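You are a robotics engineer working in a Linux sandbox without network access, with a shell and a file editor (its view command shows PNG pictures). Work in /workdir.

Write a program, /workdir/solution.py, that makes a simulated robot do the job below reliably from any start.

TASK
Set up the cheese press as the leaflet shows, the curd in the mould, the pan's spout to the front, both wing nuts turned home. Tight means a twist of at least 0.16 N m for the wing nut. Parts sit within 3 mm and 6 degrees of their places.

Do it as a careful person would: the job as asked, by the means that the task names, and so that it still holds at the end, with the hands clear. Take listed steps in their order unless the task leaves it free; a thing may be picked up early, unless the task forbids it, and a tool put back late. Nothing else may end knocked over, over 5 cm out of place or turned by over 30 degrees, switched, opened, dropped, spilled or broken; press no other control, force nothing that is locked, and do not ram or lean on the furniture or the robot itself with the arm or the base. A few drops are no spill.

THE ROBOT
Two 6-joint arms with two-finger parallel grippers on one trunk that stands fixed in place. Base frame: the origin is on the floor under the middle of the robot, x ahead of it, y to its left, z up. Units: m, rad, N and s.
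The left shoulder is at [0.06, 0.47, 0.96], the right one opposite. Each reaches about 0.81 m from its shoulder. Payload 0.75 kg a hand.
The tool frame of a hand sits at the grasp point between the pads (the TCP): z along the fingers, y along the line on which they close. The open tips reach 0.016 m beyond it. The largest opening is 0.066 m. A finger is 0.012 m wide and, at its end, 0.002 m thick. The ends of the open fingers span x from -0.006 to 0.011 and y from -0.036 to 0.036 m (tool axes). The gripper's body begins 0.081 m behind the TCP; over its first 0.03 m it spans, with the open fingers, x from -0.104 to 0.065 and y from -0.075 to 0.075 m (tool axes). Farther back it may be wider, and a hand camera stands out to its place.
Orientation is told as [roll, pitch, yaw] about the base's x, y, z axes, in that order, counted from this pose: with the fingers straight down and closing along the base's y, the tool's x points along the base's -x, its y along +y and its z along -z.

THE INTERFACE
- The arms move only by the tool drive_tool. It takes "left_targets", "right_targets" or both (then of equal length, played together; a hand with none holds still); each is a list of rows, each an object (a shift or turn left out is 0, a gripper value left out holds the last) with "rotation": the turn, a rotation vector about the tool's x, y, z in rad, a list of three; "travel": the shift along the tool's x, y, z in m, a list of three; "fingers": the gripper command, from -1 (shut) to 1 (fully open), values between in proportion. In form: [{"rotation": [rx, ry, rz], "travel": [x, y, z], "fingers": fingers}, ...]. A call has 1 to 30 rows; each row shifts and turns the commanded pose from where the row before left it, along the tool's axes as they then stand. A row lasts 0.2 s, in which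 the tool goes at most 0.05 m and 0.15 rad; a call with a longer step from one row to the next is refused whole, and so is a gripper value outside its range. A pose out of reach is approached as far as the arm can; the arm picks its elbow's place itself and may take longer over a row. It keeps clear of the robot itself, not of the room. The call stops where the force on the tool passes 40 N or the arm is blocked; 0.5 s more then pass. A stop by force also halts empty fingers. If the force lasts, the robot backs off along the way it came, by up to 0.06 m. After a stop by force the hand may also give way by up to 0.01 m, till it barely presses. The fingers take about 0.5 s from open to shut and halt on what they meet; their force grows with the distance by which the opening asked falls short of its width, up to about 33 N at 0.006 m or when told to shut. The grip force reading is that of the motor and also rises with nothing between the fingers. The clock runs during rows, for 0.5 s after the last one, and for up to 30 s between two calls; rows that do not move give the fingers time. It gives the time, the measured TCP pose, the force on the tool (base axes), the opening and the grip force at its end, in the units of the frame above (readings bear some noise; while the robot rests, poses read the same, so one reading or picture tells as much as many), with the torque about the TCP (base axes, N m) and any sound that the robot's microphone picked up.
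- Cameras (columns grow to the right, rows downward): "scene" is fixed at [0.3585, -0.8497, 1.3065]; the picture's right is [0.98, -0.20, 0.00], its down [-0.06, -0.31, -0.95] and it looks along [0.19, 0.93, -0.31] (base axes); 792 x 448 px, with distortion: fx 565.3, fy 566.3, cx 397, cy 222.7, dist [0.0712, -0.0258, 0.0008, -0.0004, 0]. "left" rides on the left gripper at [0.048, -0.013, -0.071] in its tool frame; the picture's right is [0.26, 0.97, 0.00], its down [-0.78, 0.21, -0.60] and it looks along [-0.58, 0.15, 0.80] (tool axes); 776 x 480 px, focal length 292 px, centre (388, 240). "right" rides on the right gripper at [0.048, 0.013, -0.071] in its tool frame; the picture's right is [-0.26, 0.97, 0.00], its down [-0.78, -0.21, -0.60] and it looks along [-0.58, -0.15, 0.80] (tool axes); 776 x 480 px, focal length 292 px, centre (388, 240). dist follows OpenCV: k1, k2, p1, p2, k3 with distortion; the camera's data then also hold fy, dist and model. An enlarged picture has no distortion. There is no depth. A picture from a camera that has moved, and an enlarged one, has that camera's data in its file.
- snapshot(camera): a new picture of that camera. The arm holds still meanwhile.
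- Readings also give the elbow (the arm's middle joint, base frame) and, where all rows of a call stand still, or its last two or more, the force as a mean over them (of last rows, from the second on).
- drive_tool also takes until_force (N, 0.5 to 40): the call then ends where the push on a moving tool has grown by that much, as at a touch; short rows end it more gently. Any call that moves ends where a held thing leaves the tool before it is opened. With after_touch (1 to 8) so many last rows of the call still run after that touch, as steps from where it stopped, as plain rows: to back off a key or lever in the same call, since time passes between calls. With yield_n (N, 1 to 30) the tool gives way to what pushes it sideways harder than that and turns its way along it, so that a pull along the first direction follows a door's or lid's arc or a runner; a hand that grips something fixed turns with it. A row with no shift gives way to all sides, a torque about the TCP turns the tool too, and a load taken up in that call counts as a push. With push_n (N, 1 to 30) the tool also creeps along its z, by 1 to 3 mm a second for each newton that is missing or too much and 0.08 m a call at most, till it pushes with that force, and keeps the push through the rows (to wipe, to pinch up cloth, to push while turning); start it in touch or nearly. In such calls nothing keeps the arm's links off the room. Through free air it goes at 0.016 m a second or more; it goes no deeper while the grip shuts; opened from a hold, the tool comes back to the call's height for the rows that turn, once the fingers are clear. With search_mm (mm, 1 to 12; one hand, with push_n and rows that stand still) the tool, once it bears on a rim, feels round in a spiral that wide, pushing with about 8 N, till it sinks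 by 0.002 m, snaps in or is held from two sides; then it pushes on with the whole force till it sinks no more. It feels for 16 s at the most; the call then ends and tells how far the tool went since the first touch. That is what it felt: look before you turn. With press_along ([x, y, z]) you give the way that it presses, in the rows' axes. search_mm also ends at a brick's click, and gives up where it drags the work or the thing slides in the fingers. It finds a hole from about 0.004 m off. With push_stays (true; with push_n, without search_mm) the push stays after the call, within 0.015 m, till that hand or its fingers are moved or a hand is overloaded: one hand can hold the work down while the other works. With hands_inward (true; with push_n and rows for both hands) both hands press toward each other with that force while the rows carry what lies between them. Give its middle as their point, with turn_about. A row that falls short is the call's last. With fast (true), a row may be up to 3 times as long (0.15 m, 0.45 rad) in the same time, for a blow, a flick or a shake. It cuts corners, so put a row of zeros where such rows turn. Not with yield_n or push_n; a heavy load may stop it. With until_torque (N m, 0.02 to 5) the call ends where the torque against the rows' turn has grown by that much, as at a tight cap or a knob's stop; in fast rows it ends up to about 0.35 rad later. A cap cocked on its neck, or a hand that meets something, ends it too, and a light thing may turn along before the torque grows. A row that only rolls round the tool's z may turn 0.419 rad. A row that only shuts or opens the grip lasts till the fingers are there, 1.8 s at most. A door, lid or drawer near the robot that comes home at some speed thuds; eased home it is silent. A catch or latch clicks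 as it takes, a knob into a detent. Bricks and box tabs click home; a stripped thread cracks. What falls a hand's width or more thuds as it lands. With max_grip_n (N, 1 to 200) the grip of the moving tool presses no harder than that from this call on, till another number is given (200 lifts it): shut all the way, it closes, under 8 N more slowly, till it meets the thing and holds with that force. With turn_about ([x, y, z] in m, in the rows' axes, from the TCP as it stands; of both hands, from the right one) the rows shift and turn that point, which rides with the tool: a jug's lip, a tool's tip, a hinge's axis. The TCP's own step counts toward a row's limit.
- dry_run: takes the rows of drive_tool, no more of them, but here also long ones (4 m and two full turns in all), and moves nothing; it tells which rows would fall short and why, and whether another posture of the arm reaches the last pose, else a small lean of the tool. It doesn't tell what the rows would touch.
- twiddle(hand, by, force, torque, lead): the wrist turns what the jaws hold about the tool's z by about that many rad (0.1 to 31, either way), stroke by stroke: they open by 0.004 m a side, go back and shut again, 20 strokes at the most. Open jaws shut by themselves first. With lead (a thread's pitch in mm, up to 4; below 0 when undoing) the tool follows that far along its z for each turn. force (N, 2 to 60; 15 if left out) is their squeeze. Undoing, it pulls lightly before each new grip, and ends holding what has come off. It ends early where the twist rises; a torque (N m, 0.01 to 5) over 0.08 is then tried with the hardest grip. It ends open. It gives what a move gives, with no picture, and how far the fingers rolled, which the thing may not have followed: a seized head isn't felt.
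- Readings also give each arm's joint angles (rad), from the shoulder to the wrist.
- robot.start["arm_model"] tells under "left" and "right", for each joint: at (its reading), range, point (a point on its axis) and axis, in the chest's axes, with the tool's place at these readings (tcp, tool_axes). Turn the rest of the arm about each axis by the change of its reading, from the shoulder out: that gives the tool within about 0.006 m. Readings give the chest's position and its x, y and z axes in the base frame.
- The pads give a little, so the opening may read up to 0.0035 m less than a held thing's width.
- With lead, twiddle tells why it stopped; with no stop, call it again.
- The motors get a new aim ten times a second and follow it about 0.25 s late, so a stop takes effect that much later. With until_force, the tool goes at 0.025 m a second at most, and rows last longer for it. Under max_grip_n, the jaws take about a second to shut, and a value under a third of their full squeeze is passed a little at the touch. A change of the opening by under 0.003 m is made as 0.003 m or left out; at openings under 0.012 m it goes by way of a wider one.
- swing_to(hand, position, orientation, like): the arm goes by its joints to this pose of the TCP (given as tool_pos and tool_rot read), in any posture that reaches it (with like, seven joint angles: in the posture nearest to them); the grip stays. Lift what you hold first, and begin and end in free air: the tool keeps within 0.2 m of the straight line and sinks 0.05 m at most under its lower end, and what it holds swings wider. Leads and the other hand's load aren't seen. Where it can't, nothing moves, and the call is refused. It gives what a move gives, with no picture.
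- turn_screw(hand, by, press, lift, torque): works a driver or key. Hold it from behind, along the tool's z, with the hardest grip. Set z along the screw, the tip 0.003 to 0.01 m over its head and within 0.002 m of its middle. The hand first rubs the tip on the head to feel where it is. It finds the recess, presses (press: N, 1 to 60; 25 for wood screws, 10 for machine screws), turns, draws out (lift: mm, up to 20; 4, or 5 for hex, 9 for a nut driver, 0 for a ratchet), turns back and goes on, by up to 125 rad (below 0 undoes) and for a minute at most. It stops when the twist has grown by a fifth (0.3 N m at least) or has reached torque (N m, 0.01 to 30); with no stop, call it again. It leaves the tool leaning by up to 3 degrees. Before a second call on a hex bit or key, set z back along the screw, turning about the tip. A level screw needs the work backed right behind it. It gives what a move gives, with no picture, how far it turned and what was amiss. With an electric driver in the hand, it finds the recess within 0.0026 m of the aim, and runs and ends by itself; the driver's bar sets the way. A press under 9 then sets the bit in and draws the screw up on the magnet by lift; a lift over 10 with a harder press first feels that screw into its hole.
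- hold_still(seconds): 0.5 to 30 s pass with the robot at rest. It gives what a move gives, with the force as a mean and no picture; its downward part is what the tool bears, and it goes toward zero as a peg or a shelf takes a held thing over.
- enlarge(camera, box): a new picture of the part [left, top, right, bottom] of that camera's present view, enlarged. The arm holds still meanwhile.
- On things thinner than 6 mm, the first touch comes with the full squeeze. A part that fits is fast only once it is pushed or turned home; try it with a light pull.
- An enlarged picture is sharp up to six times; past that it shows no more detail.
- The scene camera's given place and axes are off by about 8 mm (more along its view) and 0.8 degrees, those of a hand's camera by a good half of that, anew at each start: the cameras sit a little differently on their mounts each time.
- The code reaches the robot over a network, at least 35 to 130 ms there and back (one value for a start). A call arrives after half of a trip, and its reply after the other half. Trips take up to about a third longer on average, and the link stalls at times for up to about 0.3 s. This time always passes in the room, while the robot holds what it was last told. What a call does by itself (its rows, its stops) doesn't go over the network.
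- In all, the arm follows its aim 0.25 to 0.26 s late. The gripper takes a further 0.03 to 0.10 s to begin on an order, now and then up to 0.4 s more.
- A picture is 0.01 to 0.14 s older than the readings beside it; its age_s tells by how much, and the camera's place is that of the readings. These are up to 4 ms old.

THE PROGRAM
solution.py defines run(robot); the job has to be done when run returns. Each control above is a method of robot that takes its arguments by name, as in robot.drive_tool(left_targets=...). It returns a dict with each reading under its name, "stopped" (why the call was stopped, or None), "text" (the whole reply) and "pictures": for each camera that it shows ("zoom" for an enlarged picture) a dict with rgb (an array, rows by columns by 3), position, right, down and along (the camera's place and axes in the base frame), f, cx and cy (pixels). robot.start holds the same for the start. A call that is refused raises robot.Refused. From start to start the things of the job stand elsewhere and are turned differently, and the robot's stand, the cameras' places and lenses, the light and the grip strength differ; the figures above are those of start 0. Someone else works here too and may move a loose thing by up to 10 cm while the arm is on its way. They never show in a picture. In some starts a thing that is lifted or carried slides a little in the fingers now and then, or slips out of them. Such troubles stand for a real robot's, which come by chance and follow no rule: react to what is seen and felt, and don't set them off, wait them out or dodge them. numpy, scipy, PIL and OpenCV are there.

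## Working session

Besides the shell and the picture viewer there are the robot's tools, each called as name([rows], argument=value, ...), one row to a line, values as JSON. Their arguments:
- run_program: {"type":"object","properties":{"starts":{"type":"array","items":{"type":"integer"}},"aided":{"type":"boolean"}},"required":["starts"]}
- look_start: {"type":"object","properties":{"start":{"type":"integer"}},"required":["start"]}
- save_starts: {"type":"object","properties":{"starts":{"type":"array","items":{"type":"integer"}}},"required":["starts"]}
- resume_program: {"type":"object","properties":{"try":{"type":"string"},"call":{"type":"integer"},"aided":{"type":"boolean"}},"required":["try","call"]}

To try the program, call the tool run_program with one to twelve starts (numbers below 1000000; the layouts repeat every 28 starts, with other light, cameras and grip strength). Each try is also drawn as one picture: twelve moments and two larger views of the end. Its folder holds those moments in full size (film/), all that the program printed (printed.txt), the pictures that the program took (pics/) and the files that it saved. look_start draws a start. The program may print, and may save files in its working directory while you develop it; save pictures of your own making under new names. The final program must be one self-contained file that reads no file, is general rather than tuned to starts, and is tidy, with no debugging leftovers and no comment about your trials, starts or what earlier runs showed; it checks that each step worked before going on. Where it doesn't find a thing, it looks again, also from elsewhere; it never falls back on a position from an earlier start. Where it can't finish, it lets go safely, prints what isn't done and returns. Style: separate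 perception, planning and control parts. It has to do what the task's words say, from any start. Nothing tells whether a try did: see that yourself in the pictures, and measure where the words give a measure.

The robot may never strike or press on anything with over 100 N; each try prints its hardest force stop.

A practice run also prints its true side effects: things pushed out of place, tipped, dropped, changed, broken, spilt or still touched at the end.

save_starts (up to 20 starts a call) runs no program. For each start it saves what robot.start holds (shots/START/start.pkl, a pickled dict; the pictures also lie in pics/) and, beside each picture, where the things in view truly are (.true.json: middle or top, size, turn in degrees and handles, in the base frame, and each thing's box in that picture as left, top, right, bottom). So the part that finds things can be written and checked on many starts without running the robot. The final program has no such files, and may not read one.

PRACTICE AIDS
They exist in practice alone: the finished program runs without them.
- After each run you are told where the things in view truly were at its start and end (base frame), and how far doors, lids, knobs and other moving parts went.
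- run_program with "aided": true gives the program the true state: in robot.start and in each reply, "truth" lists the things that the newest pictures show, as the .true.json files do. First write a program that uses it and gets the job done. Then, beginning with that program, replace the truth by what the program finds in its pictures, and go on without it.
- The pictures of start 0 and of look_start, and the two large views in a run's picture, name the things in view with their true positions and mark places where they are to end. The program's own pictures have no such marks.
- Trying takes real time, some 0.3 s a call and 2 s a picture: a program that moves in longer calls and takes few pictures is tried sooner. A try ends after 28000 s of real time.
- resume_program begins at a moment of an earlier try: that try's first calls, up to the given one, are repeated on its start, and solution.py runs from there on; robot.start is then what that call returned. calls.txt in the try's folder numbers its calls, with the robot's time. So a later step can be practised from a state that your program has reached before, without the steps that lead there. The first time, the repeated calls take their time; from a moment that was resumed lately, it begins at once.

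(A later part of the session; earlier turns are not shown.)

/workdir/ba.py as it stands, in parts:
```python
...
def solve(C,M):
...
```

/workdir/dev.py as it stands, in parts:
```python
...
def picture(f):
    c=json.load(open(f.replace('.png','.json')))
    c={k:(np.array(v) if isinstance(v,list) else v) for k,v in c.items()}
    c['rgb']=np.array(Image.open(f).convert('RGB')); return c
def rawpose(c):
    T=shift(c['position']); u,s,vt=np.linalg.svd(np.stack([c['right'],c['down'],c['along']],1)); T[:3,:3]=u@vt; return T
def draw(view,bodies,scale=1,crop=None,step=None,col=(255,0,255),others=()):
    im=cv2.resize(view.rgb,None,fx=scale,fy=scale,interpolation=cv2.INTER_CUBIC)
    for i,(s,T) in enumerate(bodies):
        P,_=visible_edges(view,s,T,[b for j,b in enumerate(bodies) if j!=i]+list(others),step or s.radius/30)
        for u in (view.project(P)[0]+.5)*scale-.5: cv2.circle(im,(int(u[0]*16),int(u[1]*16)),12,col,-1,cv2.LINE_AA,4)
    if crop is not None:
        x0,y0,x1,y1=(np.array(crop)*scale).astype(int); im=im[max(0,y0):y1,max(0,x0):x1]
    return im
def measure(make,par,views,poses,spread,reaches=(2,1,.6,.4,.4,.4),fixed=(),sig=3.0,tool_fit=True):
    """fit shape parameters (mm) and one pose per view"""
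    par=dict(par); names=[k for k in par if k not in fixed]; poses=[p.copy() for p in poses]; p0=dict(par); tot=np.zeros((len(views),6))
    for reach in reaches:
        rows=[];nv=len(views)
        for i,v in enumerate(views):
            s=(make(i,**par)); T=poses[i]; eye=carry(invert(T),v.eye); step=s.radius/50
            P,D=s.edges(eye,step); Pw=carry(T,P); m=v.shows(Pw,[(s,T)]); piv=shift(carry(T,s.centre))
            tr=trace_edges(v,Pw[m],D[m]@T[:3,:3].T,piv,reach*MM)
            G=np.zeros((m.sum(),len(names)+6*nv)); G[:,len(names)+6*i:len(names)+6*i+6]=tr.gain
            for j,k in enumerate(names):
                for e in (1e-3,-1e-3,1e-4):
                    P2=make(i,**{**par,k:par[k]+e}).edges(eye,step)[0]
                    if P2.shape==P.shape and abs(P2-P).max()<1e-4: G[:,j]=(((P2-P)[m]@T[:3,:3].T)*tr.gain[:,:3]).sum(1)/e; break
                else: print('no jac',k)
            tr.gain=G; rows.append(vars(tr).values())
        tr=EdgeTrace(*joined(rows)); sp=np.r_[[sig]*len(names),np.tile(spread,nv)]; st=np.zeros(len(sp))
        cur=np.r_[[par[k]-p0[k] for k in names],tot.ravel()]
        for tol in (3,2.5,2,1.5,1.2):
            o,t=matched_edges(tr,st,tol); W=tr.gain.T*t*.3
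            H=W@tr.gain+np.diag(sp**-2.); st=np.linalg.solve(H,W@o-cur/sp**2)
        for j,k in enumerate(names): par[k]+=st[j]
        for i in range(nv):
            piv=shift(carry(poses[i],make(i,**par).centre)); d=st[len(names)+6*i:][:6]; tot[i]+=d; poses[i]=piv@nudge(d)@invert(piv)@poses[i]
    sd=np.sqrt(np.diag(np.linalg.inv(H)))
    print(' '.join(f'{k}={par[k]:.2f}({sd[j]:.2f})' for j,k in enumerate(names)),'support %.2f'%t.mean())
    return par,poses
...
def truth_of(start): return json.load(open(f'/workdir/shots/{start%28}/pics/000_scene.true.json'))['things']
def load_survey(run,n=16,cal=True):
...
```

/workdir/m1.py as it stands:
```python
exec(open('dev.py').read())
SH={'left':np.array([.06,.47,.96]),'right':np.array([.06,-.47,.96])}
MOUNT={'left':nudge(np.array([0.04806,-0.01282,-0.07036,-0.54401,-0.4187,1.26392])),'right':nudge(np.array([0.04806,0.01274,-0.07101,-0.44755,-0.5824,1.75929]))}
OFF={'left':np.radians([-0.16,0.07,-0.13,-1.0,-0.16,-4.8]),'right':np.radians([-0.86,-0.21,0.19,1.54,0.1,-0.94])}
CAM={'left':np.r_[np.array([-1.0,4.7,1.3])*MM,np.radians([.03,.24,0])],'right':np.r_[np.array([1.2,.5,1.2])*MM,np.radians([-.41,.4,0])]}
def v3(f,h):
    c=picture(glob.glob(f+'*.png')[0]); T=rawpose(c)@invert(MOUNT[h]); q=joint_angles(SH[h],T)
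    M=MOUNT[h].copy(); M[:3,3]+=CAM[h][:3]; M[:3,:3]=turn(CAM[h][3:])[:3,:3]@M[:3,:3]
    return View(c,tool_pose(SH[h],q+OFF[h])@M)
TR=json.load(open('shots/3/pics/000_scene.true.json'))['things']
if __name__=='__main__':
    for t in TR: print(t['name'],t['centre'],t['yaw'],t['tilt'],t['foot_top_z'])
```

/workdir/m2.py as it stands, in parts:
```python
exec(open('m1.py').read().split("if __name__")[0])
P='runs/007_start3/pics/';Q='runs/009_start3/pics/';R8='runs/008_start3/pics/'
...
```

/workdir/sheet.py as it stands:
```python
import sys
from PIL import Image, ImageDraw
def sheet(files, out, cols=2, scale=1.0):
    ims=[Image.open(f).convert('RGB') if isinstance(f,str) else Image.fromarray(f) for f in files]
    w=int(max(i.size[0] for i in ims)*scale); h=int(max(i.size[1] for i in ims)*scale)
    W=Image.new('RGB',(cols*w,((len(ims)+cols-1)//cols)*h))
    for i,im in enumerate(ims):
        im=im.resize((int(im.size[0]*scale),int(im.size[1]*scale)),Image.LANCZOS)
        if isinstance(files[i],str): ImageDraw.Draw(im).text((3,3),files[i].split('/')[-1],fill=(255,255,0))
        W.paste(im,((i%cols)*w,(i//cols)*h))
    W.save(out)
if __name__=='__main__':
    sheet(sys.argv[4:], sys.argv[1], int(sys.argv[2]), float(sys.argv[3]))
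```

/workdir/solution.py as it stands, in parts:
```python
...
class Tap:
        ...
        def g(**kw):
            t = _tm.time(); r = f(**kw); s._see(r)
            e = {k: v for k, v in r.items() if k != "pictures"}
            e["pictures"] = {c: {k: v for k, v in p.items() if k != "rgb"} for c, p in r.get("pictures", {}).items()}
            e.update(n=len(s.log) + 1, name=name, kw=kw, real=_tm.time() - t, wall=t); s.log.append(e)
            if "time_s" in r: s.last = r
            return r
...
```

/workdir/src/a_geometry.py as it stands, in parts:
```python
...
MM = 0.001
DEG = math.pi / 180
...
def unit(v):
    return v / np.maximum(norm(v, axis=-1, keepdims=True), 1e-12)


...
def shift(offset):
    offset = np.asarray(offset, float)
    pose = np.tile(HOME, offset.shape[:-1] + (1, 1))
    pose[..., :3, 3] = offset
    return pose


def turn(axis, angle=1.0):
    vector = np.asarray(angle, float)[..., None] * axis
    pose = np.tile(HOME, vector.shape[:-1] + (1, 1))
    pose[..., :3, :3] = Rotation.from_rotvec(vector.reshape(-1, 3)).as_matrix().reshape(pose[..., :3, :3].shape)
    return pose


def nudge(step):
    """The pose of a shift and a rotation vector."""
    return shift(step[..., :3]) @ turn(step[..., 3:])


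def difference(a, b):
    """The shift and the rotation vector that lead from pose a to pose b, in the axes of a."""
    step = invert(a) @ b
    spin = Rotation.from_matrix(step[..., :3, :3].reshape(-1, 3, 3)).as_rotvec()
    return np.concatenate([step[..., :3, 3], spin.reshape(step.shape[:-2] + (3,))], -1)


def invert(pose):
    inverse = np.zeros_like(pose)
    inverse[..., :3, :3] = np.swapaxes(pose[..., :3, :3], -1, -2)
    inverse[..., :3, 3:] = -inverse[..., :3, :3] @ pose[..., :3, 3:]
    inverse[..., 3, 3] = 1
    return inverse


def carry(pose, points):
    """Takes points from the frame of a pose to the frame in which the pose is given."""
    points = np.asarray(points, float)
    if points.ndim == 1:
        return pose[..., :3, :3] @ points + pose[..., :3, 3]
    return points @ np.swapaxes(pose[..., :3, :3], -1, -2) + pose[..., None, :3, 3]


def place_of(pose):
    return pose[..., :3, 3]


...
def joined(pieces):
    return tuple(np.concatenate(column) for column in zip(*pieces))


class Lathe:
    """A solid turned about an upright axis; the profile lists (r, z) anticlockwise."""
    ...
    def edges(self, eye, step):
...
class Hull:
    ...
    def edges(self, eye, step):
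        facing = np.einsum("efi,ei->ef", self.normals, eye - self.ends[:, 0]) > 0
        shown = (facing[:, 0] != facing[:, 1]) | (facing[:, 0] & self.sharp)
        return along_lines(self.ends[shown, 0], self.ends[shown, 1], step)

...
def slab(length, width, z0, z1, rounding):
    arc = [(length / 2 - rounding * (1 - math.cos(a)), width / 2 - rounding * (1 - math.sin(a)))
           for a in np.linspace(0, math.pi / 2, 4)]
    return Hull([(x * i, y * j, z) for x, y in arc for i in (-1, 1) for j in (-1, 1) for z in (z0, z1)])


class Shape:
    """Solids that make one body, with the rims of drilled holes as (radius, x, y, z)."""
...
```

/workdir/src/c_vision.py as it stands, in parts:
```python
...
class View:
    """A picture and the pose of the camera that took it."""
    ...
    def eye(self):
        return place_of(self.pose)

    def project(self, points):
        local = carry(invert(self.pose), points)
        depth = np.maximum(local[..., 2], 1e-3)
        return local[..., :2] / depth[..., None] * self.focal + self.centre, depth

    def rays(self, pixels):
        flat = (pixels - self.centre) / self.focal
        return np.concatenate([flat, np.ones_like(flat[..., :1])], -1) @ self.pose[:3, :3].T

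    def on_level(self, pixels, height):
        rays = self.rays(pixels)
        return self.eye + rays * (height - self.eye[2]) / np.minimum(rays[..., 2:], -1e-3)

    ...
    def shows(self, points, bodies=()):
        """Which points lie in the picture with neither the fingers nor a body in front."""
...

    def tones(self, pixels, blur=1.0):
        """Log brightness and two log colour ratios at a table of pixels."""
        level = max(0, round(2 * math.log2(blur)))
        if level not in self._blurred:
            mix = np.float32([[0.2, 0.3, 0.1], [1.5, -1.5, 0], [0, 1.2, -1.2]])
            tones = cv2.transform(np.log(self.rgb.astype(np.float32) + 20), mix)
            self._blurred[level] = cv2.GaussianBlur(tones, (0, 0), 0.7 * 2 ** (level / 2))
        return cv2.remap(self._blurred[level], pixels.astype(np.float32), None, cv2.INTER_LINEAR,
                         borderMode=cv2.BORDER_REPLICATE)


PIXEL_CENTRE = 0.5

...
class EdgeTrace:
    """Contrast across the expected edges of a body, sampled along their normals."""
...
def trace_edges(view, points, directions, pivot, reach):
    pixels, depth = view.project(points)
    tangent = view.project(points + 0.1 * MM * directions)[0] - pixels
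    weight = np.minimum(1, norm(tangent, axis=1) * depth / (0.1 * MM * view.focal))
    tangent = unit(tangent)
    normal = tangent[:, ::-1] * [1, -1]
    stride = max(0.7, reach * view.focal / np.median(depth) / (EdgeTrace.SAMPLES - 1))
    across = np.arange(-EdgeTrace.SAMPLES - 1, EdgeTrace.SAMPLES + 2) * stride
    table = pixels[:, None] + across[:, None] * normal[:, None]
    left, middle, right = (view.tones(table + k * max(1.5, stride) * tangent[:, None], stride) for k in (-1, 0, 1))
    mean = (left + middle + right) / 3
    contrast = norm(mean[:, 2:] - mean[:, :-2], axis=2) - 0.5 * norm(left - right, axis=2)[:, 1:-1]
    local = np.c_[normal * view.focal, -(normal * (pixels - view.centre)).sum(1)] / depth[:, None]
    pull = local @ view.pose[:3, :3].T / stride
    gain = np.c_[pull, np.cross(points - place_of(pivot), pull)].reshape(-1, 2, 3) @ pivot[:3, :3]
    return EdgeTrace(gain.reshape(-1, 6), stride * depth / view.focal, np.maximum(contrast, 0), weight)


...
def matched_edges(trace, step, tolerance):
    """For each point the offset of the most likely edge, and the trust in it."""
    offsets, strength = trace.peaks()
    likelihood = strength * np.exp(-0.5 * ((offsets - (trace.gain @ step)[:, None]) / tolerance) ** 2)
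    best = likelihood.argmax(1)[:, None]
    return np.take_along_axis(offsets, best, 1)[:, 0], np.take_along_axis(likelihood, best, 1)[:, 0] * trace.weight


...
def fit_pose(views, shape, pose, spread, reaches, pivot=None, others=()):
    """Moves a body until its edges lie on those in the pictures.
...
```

View /tmp/s.png

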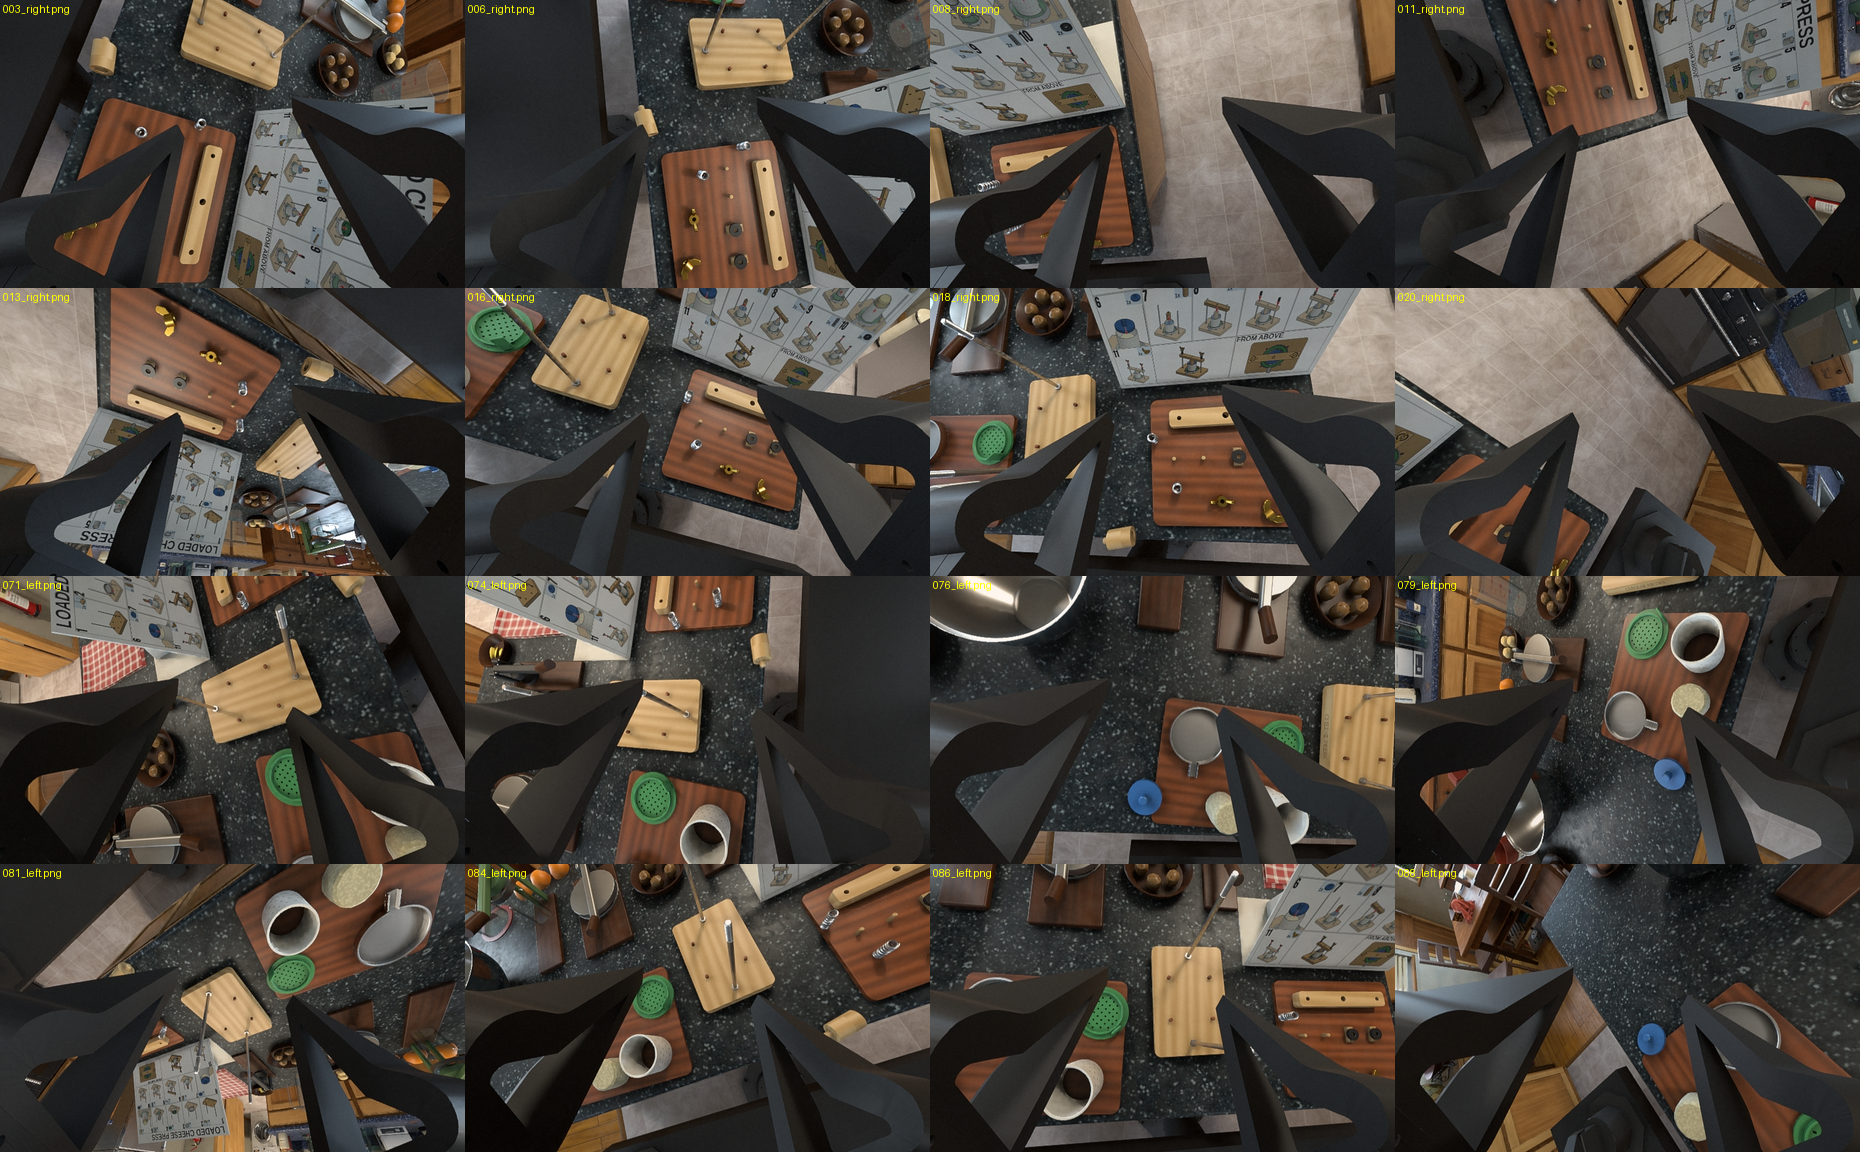

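```bash
cd /workdir && python3 sheet.py /tmp/s.png 3 0.7 runs/007_start3/pics/{060,064,067,071,076,077}_zoom.png runs/009_start3/pics/{004,005,011,012,015,026,027,028,029}_zoom.png; python3 -c "
from PIL import Image; print(Image.open('runs/007_start3/pics/060_zoom.png').size)"
```

```text
(776, 480)
```

View /tmp/s.png

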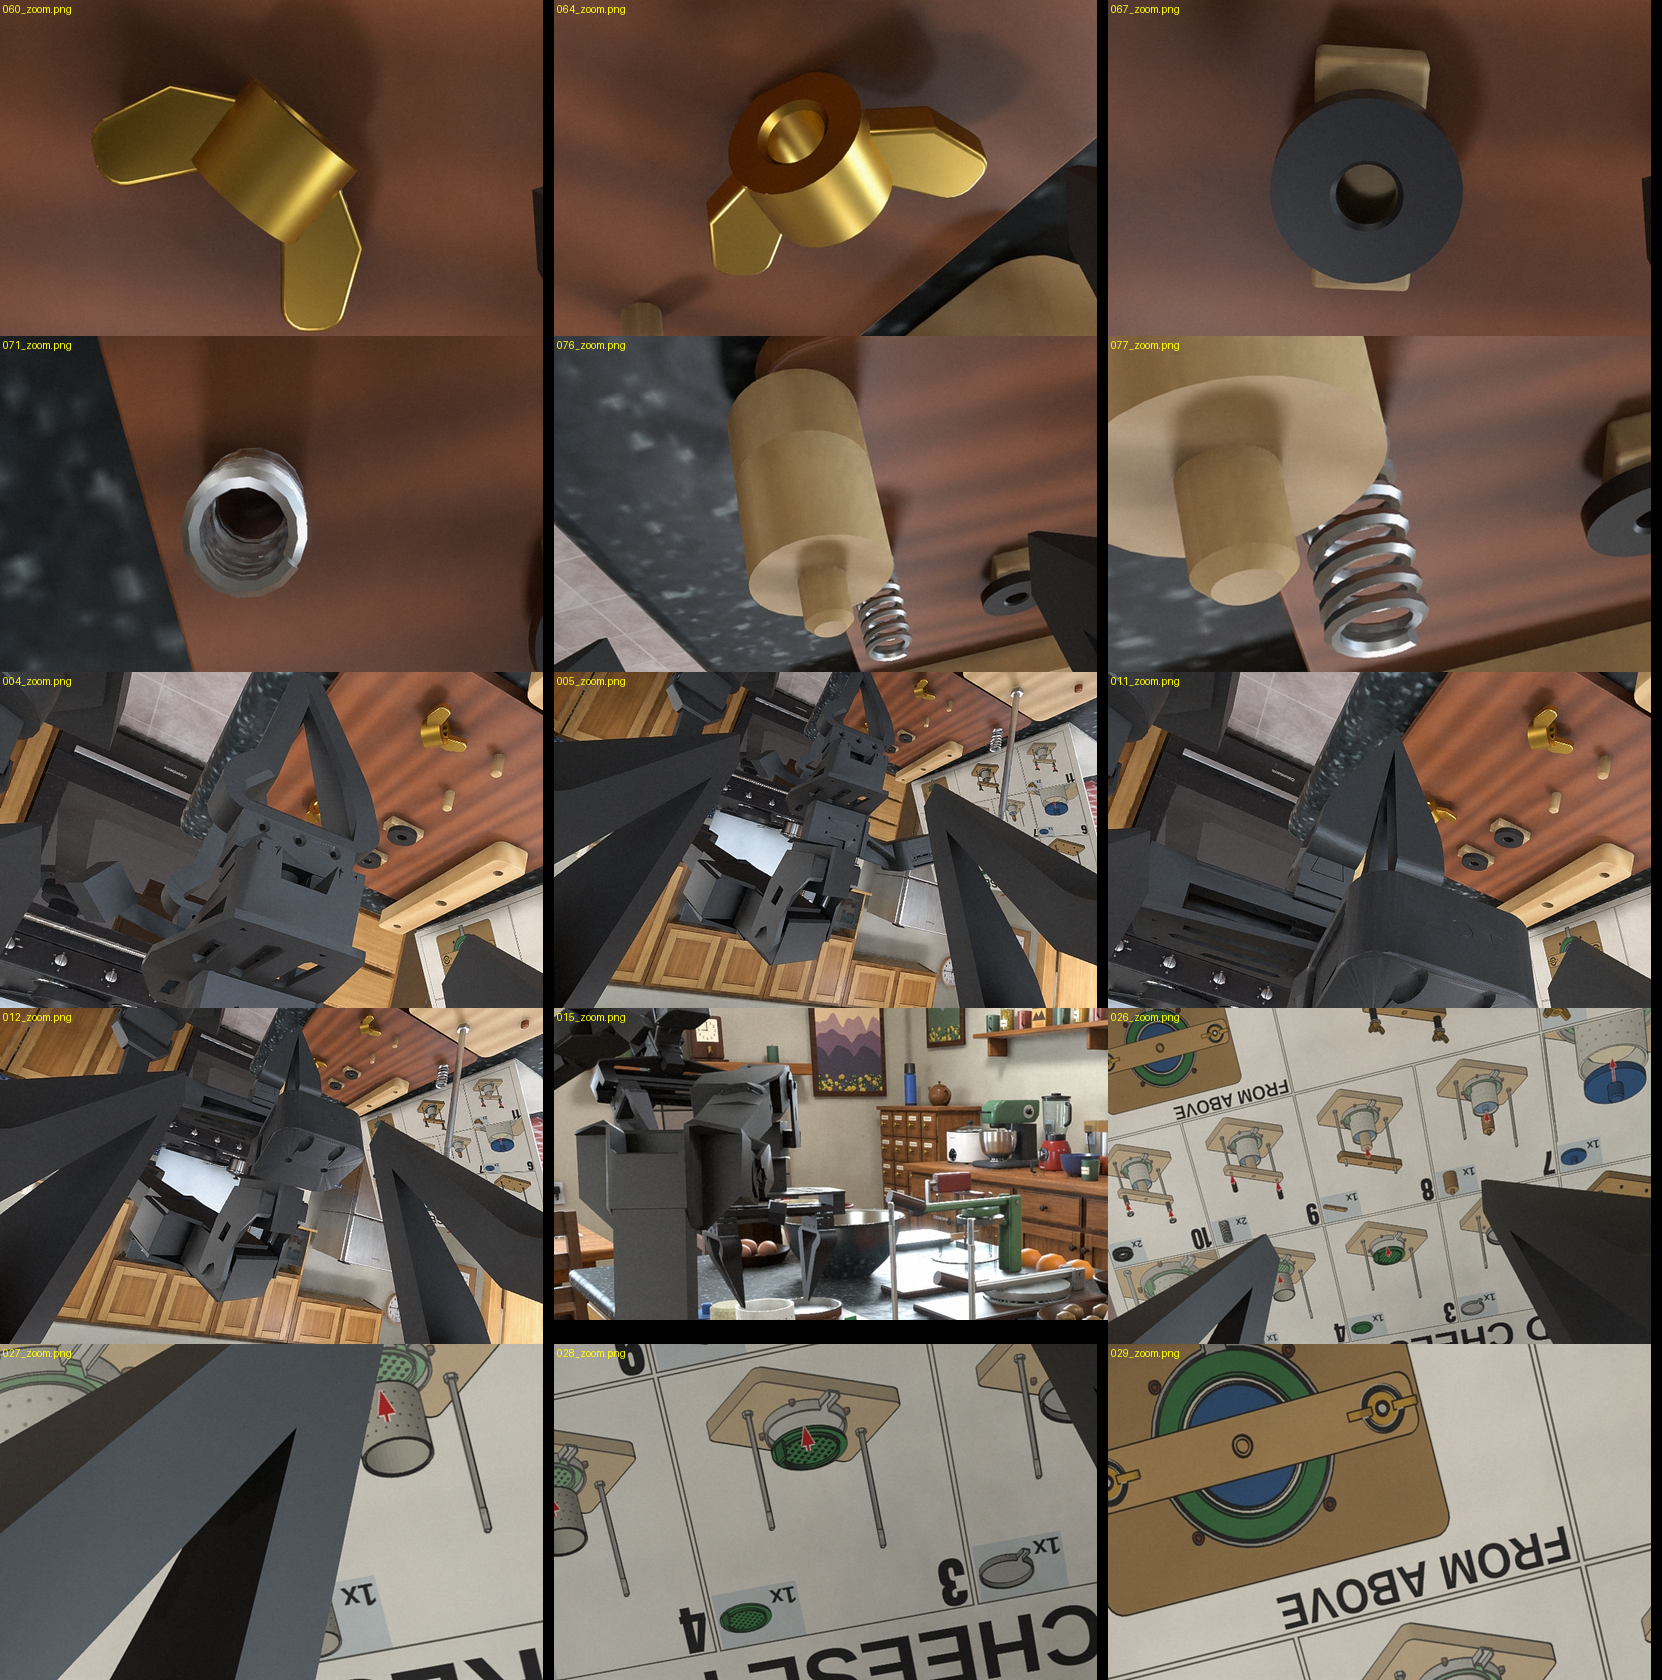

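```bash
cd /workdir && cat > m5.py <<'E'
exec(open('m2.py').read().split("if __name__")[0].replace("exec(open('m1.py').read().split(\"","exec(open('m1.py').read().split('if __name__')[0]) #") ) if False else None
exec(open('m1.py').read().split("if __name__")[0])
P='runs/007_start3/pics/'
v=v3(P+'060','right')
px=np.array([[236,99],[170,86],[103,119],[91,138],[97,168],[122,185],[197,167],[338,190],[362,249],[352,312],[336,329],[300,330],[282,315],[283,242]])/0.7
W=v.on_level(px,.936)
mid=(W[:7]+W[7:])/2; c=mid.mean(0); ex=unit((W[7:]-W[:7]).mean(0)); ez=np.cross(Z,ex)
print(c,ex); print(np.c_[(W-c)@ex,(W-c)@ez]*1e3)
H=v.on_level(np.array([[254,79],[357,171]])/.7,.934); print(np.c_[(H-c)@ex,(H-c)@ez]*1e3)
E
python3 m5.py; python3 sheet.py /tmp/s.png 2 1 runs/007_start3/pics/{055_left,056_zoom}.png runs/008_start3/pics/*zoom.png; ls runs/008_start3/pics runs/005_start3/pics | grep png | tr '\n' ' '
```

```text
[ 0.39 -0.38  0.94] [0.6 0.8 0. ]
[[ -9.79  12.41]
 [-18.01   7.91]
 [-22.82  -1.66]
 [-22.69  -4.9 ]
 [-19.66  -7.82]
 [-15.44  -7.49]
 [ -8.45   1.54]
 [  9.51  12.02]
 [ 18.02   7.75]
 [ 23.41  -0.61]
 [ 23.32  -4.28]
 [ 19.08  -8.  ]
 [ 15.34  -7.9 ]
 [  8.17   1.02]]
[[-9.48 15.93]
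 [10.16 15.68]]
000_left.png 000_right.png 000_scene.png 002_right.png 048_right.png 050_right.png 052_right.png 054_right.png 057_right.png 059_right.png 062_left.png 064_left.png 066_left.png 068_left.png 071_left.png 073_left.png 075_left.png 084_right.png 085_zoom.png 088_right.png 090_right.png 092_right.png 094_scene.png 096_scene.png 098_scene.png 100_scene.png 103_right.png 
```

View /tmp/s.png

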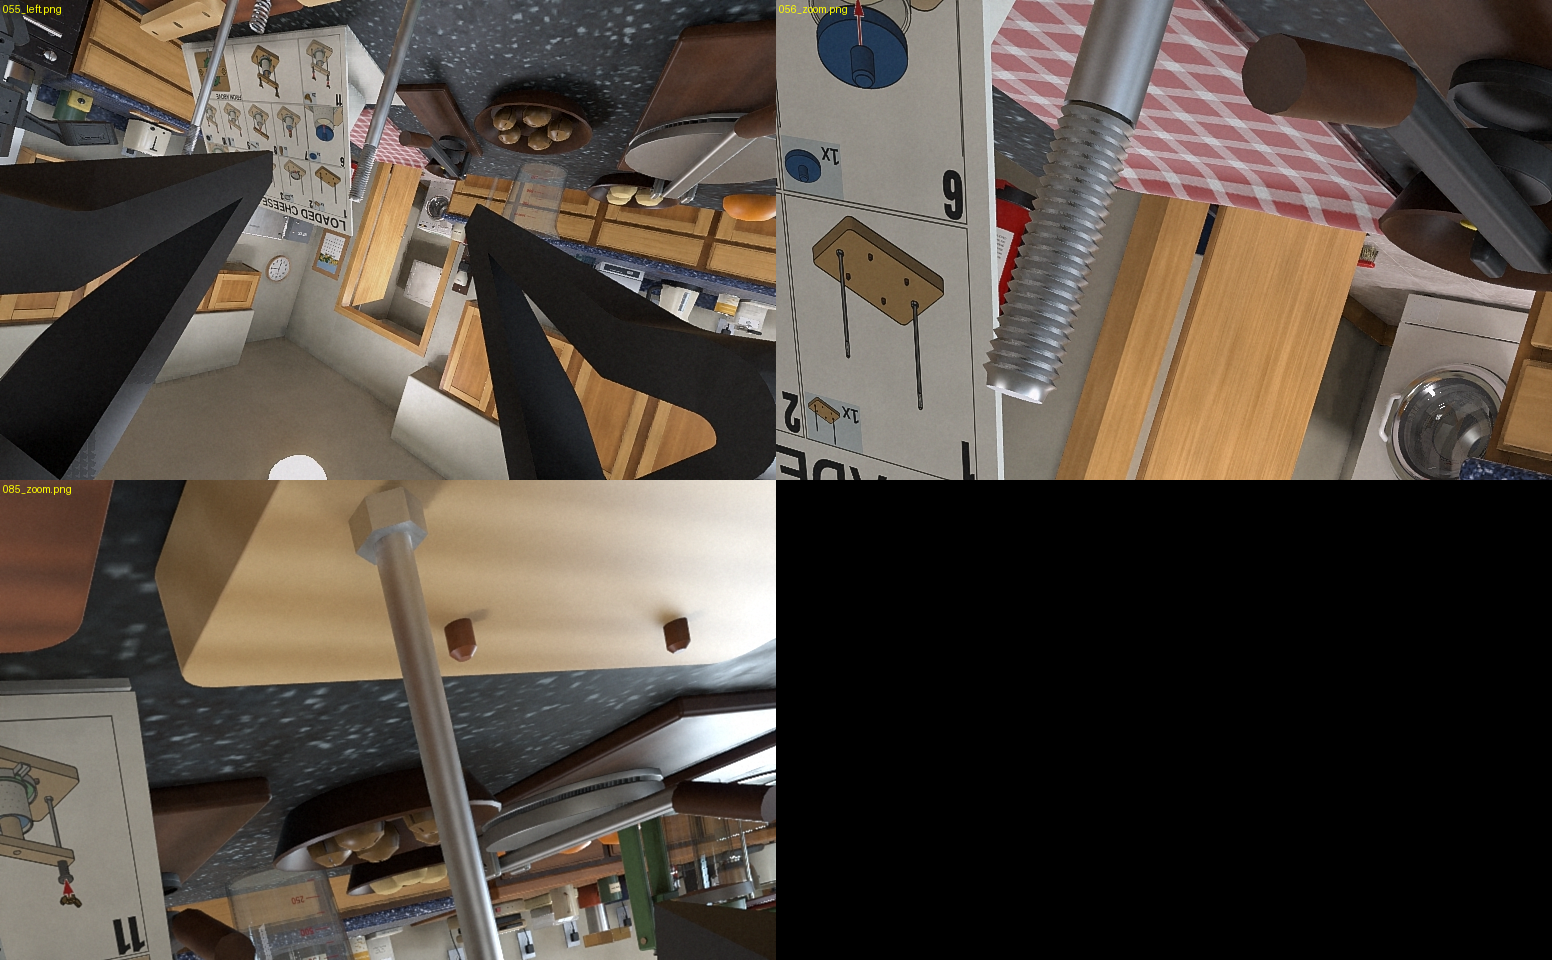

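```bash
cd /workdir && cat >> dev.py <<'E'
def true_pose(t,height=None):
    """pose with origin at the foot, for upright things"""
    return shift([*t['centre'][:2],t['foot_top_z'][0]])@turn(Z,t['yaw']*DEG)
def measure_shared(make,par,groups,spread,reaches=(2,1,.6,.4,.4,.4),fixed=(),sig=3.0,jit=(3e-4,3e-4,3e-4,1e-3,1e-3,1e-3)):
    """groups: [(views,pose)]; one pose for each group"""
    par=dict(par); names=[k for k in par if k not in fixed]; poses=[g[1].copy() for g in groups]; p0=dict(par); nv=len(groups); tot=np.zeros((nv,6))
    for reach in reaches:
        rows=[]; s=make(**par); step=s.radius/40
        for i,(views,_) in enumerate(groups):
          for v in views:
            T=poses[i]; eye=carry(invert(T),v.eye)
            P,D=s.edges(eye,step); Pw=carry(T,P); m=v.shows(Pw,[(s,T)]); piv=shift(carry(T,s.centre))
            if m.sum()<10: continue
            tr=trace_edges(v,Pw[m],D[m]@T[:3,:3].T,piv,reach*MM)
            G=np.zeros((m.sum(),len(names)+6*nv)); G[:,len(names)+6*i:len(names)+6*i+6]=tr.gain
            for j,k in enumerate(names):
                for e in (1e-3,-1e-3,1e-4):
                    P2=make(**{**par,k:par[k]+e}).edges(eye,step)[0]
                    if P2.shape==P.shape and abs(P2-P).max()<1e-4: G[:,j]=(((P2-P)[m]@T[:3,:3].T)*tr.gain[:,:3]).sum(1)/e; break
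            tr.gain=G; rows.append(vars(tr).values())
        tr=EdgeTrace(*joined(rows)); sp=np.r_[[sig]*len(names),np.tile(spread,nv)]; st=np.zeros(len(sp))
        cur=np.r_[[par[k]-p0[k] for k in names],tot.ravel()]
        for tol in (3,2.5,2,1.5,1.2):
            o,t=matched_edges(tr,st,tol); W=tr.gain.T*t*.3
            H=W@tr.gain+np.diag(sp**-2.); st=np.linalg.solve(H,W@o-cur/sp**2)
        for j,k in enumerate(names): par[k]+=st[j]
        for i in range(nv):
            piv=shift(carry(poses[i],s.centre)); d=st[len(names)+6*i:][:6]; tot[i]+=d; poses[i]=piv@nudge(d)@invert(piv)@poses[i]
    sd=np.sqrt(np.diag(np.linalg.inv(H)))
    print(' '.join(f'{k}={par[k]:.2f}({sd[j]:.2f})' for j,k in enumerate(names)),'support %.2f'%t.mean())
    return par,poses
E
cat > m6.py <<'E'
exec(open('dev.py').read())
import inspect
def base(l=240,w=160,h=24,rr=12,d=95,top=235,rod=4,px=46,py=46,pr=4,ph=10,hx=7,hh=6.5):
    return Shape(slab(l,w,0,h,rr),*[Lathe([(0,0),(hx,0),(hx,hh),(rod,hh),(rod,top-h),(0,top-h)],(i*d,0,h)) for i in(-1,1)],
       *[Lathe([(0,0),(pr,0),(pr,ph-2.5),(1.5,ph),(0,ph)],(i*px,j*py,h)) for i in(-1,1) for j in(-1,1)])
def rest(l=30,w=14,h=8,rr=1,ro=13,t=5): return Shape(slab(l,w,0,h,rr),Lathe([(4.3,h),(ro,h),(ro,h+t),(5,h+t),(4.3,h+t-.8)]))
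def board(l=320,w=270,h=10,rr=15): return Shape(slab(l,w,0,h,rr))
S={s:load_survey(f'010_start{s}') for s in (0,1,2,3)}
for make,name,fixed,dz,dy in ((base,'press base',(),0,0),(rest,'spring washer',(),-.008,90),(board,'dairy board',(),0,0)):
    par={k:v.default for k,v in inspect.signature(make).parameters.items()}; G=[]
    for s,(arms,shots,h) in S.items():
        for t in truth_of(s):
            if t['name']==name:
                T=shift([0,0,h-.915+dz])@true_pose(t)@turn(Z,dy*DEG)
                for side in ('left','right'):
                    V=[v for v in shots if v.arm.side==side and v.shows(place_of(T)[None]+[0,0,.02])[0] and norm(v.eye-place_of(T))<.55]
                    if len(V)>1: G.append((V,fit_pose(V,make(**par),T,[3e-3,3e-3,1e-3,1e-3,1e-3,.02],[6e-3,3e-3,2e-3])[0]))
    par,poses=measure_shared(make,par,G,np.array([2e-3,2e-3,5e-4,1e-3,1e-3,.02]),(4,3,2,1.5,1,1),fixed)
    print([ (place_of(p)*1e3).round(1).tolist() for p in poses][:8])
    if make is base: sheet([draw(v,[(make(**par),poses[2])],2,np.r_[v.project(place_of(poses[2]))[0]-[150,110],v.project(place_of(poses[2]))[0]+[150,110]].clip(0,776)) for v in G[2][0]][:4],'/tmp/s.png',2)
E
time python3 m6.py
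```

```text
l=240.00(3.00) w=160.74(0.08) h=26.18(0.13) rr=11.36(0.25) d=94.84(0.05) top=232.42(0.16) rod=3.64(0.03) px=45.61(0.06) py=45.67(0.06) pr=3.41(0.05) ph=9.37(0.13) hx=7.25(0.08) hh=6.62(0.18) support 0.61
[[563.7, 150.9, 917.0], [563.8, 150.7, 916.5], [536.7, 93.2, 916.5], [536.8, 92.8, 916.1], [573.6, 111.9, 919.1], [574.0, 111.0, 918.6], [506.6, -36.7, 917.3], [506.2, -36.3, 917.9]]
l=25.11(0.08) w=25.97(0.08) h=8.86(0.13) rr=10.91(0.24) ro=13.44(0.02) t=0.11(0.07) support 0.58
[[558.2, -217.3, 929.2], [555.2, -282.2, 929.2], [455.4, -306.2, 926.6], [456.3, -371.4, 926.1], [443.8, -235.8, 929.1], [441.6, -300.7, 929.2], [463.9, -354.1, 930.0], [463.2, -418.9, 930.2]]
l=321.67(0.14) w=271.99(0.17) h=7.83(0.27) rr=15.00(3.00) support 0.65
[[546.0, 477.9, 915.3], [449.0, 394.9, 913.8], [449.8, 436.0, 917.7], [461.4, 313.7, 915.6]]
real	1m43.922s
user	1m46.222s
sys	0m20.086s
```

View /tmp/s.png

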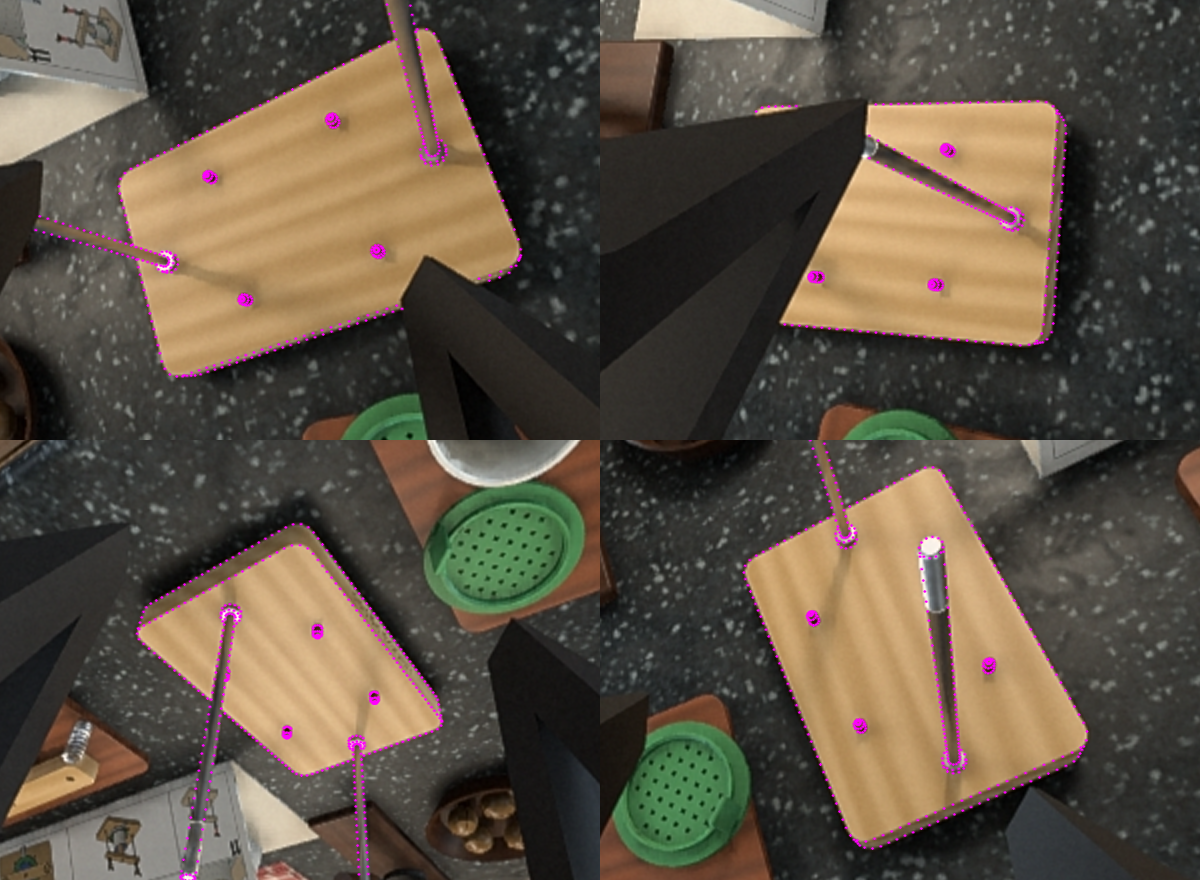

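```bash
cd /workdir && python3 - <<'E'
s=open('src/c_vision.py').read()
a=s.index("    def tones(self"); b=s.index("PIXEL_CENTRE = 0.5")
s=s[:a]+'''    def colours(self, pixels, blur=1.0):
        """The colours at a table of pixels."""
        level = max(0, round(2 * math.log2(blur)))
        if level not in self._blurred:
            self._blurred[level] = cv2.GaussianBlur(np.float32(self.rgb), (0, 0), 0.7 * 2 ** (level / 2))
        return cv2.remap(self._blurred[level], np.float32(pixels), None, cv2.INTER_LINEAR,
                         borderMode=cv2.BORDER_REPLICATE)


TONES = np.float32([[0.2, 0.3, 0.1], [1.5, -1.5, 0], [0, 1.2, -1.2]]).T
'''+s[b:]
s=s.replace('''    left, middle, right = (view.tones(table + k * max(1.5, stride) * tangent[:, None], stride) for k in (-1, 0, 1))
''','''    colours = np.array([view.colours(table + k * max(1.5, stride) * tangent[:, None], stride) for k in (-1, 0, 1)])
    left, middle, right = colours / np.exp(np.log(colours[1] + 20).mean(1, keepdims=True)) @ TONES
''')
open('src/c_vision.py','w').write(s)
E
cat > t12.py <<'E'
exec(open('dev.py').read())
P='runs/007_start3/pics/'
for a,b in (('031_left','032_zoom'),('035_left','036_zoom'),('059_right','060_zoom'),('066_right','067_zoom'),('081_right','082_zoom'),('075_right','076_zoom')):
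    A,B=picture(P+a+'.png'),picture(P+b+'.png'); va,vb=View(A,rawpose(A)),View(B,rawpose(B))
    px=np.stack(np.meshgrid(np.arange(40,736,2),np.arange(40,440,2)),-1).astype(float)
    pa=va.project(vb.eye+vb.rays(px))[0]; k=vb.focal/va.focal
    Ia=va.colours(pa).mean(-1); Ib=vb.colours(px,k*1.2).mean(-1)
    M=np.eye(2,3,dtype=np.float32); cv2.findTransformECC(Ia,Ib,M,cv2.MOTION_TRANSLATION)
    print(a,'zoom %.1f'%k,A['f'],A['cx'],A['cy'],B['cx'],B['cy'],'shift in snapshot px',M[:,2]*2/k, difference(va.pose,vb.pose)*1e3)
E
python3 t12.py; sed -i 's/def rest(l=30,w=14,h=8,rr=1/def rest(l=36,w=16,h=8,rr=1/; s/(rest,.spring washer.,(),-.008,90),//' m6.py; time python3 m6.py
```

```text
031_left zoom 2.2 292.2 388.0 240.0 400.3 432.9 shift in snapshot px [ 0.24 -0.24] [-0.    0.    0.   -0.1  -0.04  0.07]
035_left zoom 2.4 292.2 388.0 240.0 396.4 414.9 shift in snapshot px [-0.04 -0.17] [ 0.09  0.09 -0.06 -1.   -0.37 -0.04]
059_right zoom 4.0 292.2 388.0 240.0 382.0 576.0 shift in snapshot px [-0.2  -0.52] [-0.    0.14  0.18  0.23 -0.13 -0.05]
066_right zoom 4.0 292.2 388.0 240.0 384.0 560.0 shift in snapshot px [-0.08  0.09] [ 0.    0.    0.    0.07 -0.09 -0.08]
081_right zoom 1.6 292.2 388.0 240.0 388.0 383.0 shift in snapshot px [-0.06  0.03] [ 0.03  0.08  0.06 -0.1   0.01  0.01]
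075_right zoom 3.1 292.2 388.0 240.0 386.5 516.0 shift in snapshot px [0.38 0.26] [-0.48 -0.14 -0.27 -1.13  1.16 -0.39]
l=240.45(0.11) w=160.55(0.08) h=25.41(0.14) rr=12.00(3.00) d=94.98(0.05) top=232.04(0.16) rod=3.64(0.03) px=45.68(0.06) py=45.71(0.06) pr=3.52(0.05) ph=9.49(0.13) hx=7.16(0.07) hh=6.72(0.17) support 0.62
[[563.9, 150.8, 917.2], [564.1, 151.1, 916.7], [537.0, 93.0, 916.7], [537.0, 93.1, 916.2], [574.2, 111.7, 918.8], [574.3, 111.5, 918.7], [506.6, -36.9, 917.7], [506.4, -36.0, 918.0]]
l=320.00(3.00) w=270.00(3.00) h=10.00(3.00) rr=16.19(0.37) support 0.67
[[546.1, 477.9, 914.8], [448.9, 394.9, 913.4], [449.8, 436.0, 916.8], [461.2, 313.7, 915.3]]
real	0m39.237s
user	0m39.910s
sys	0m3.184s
```

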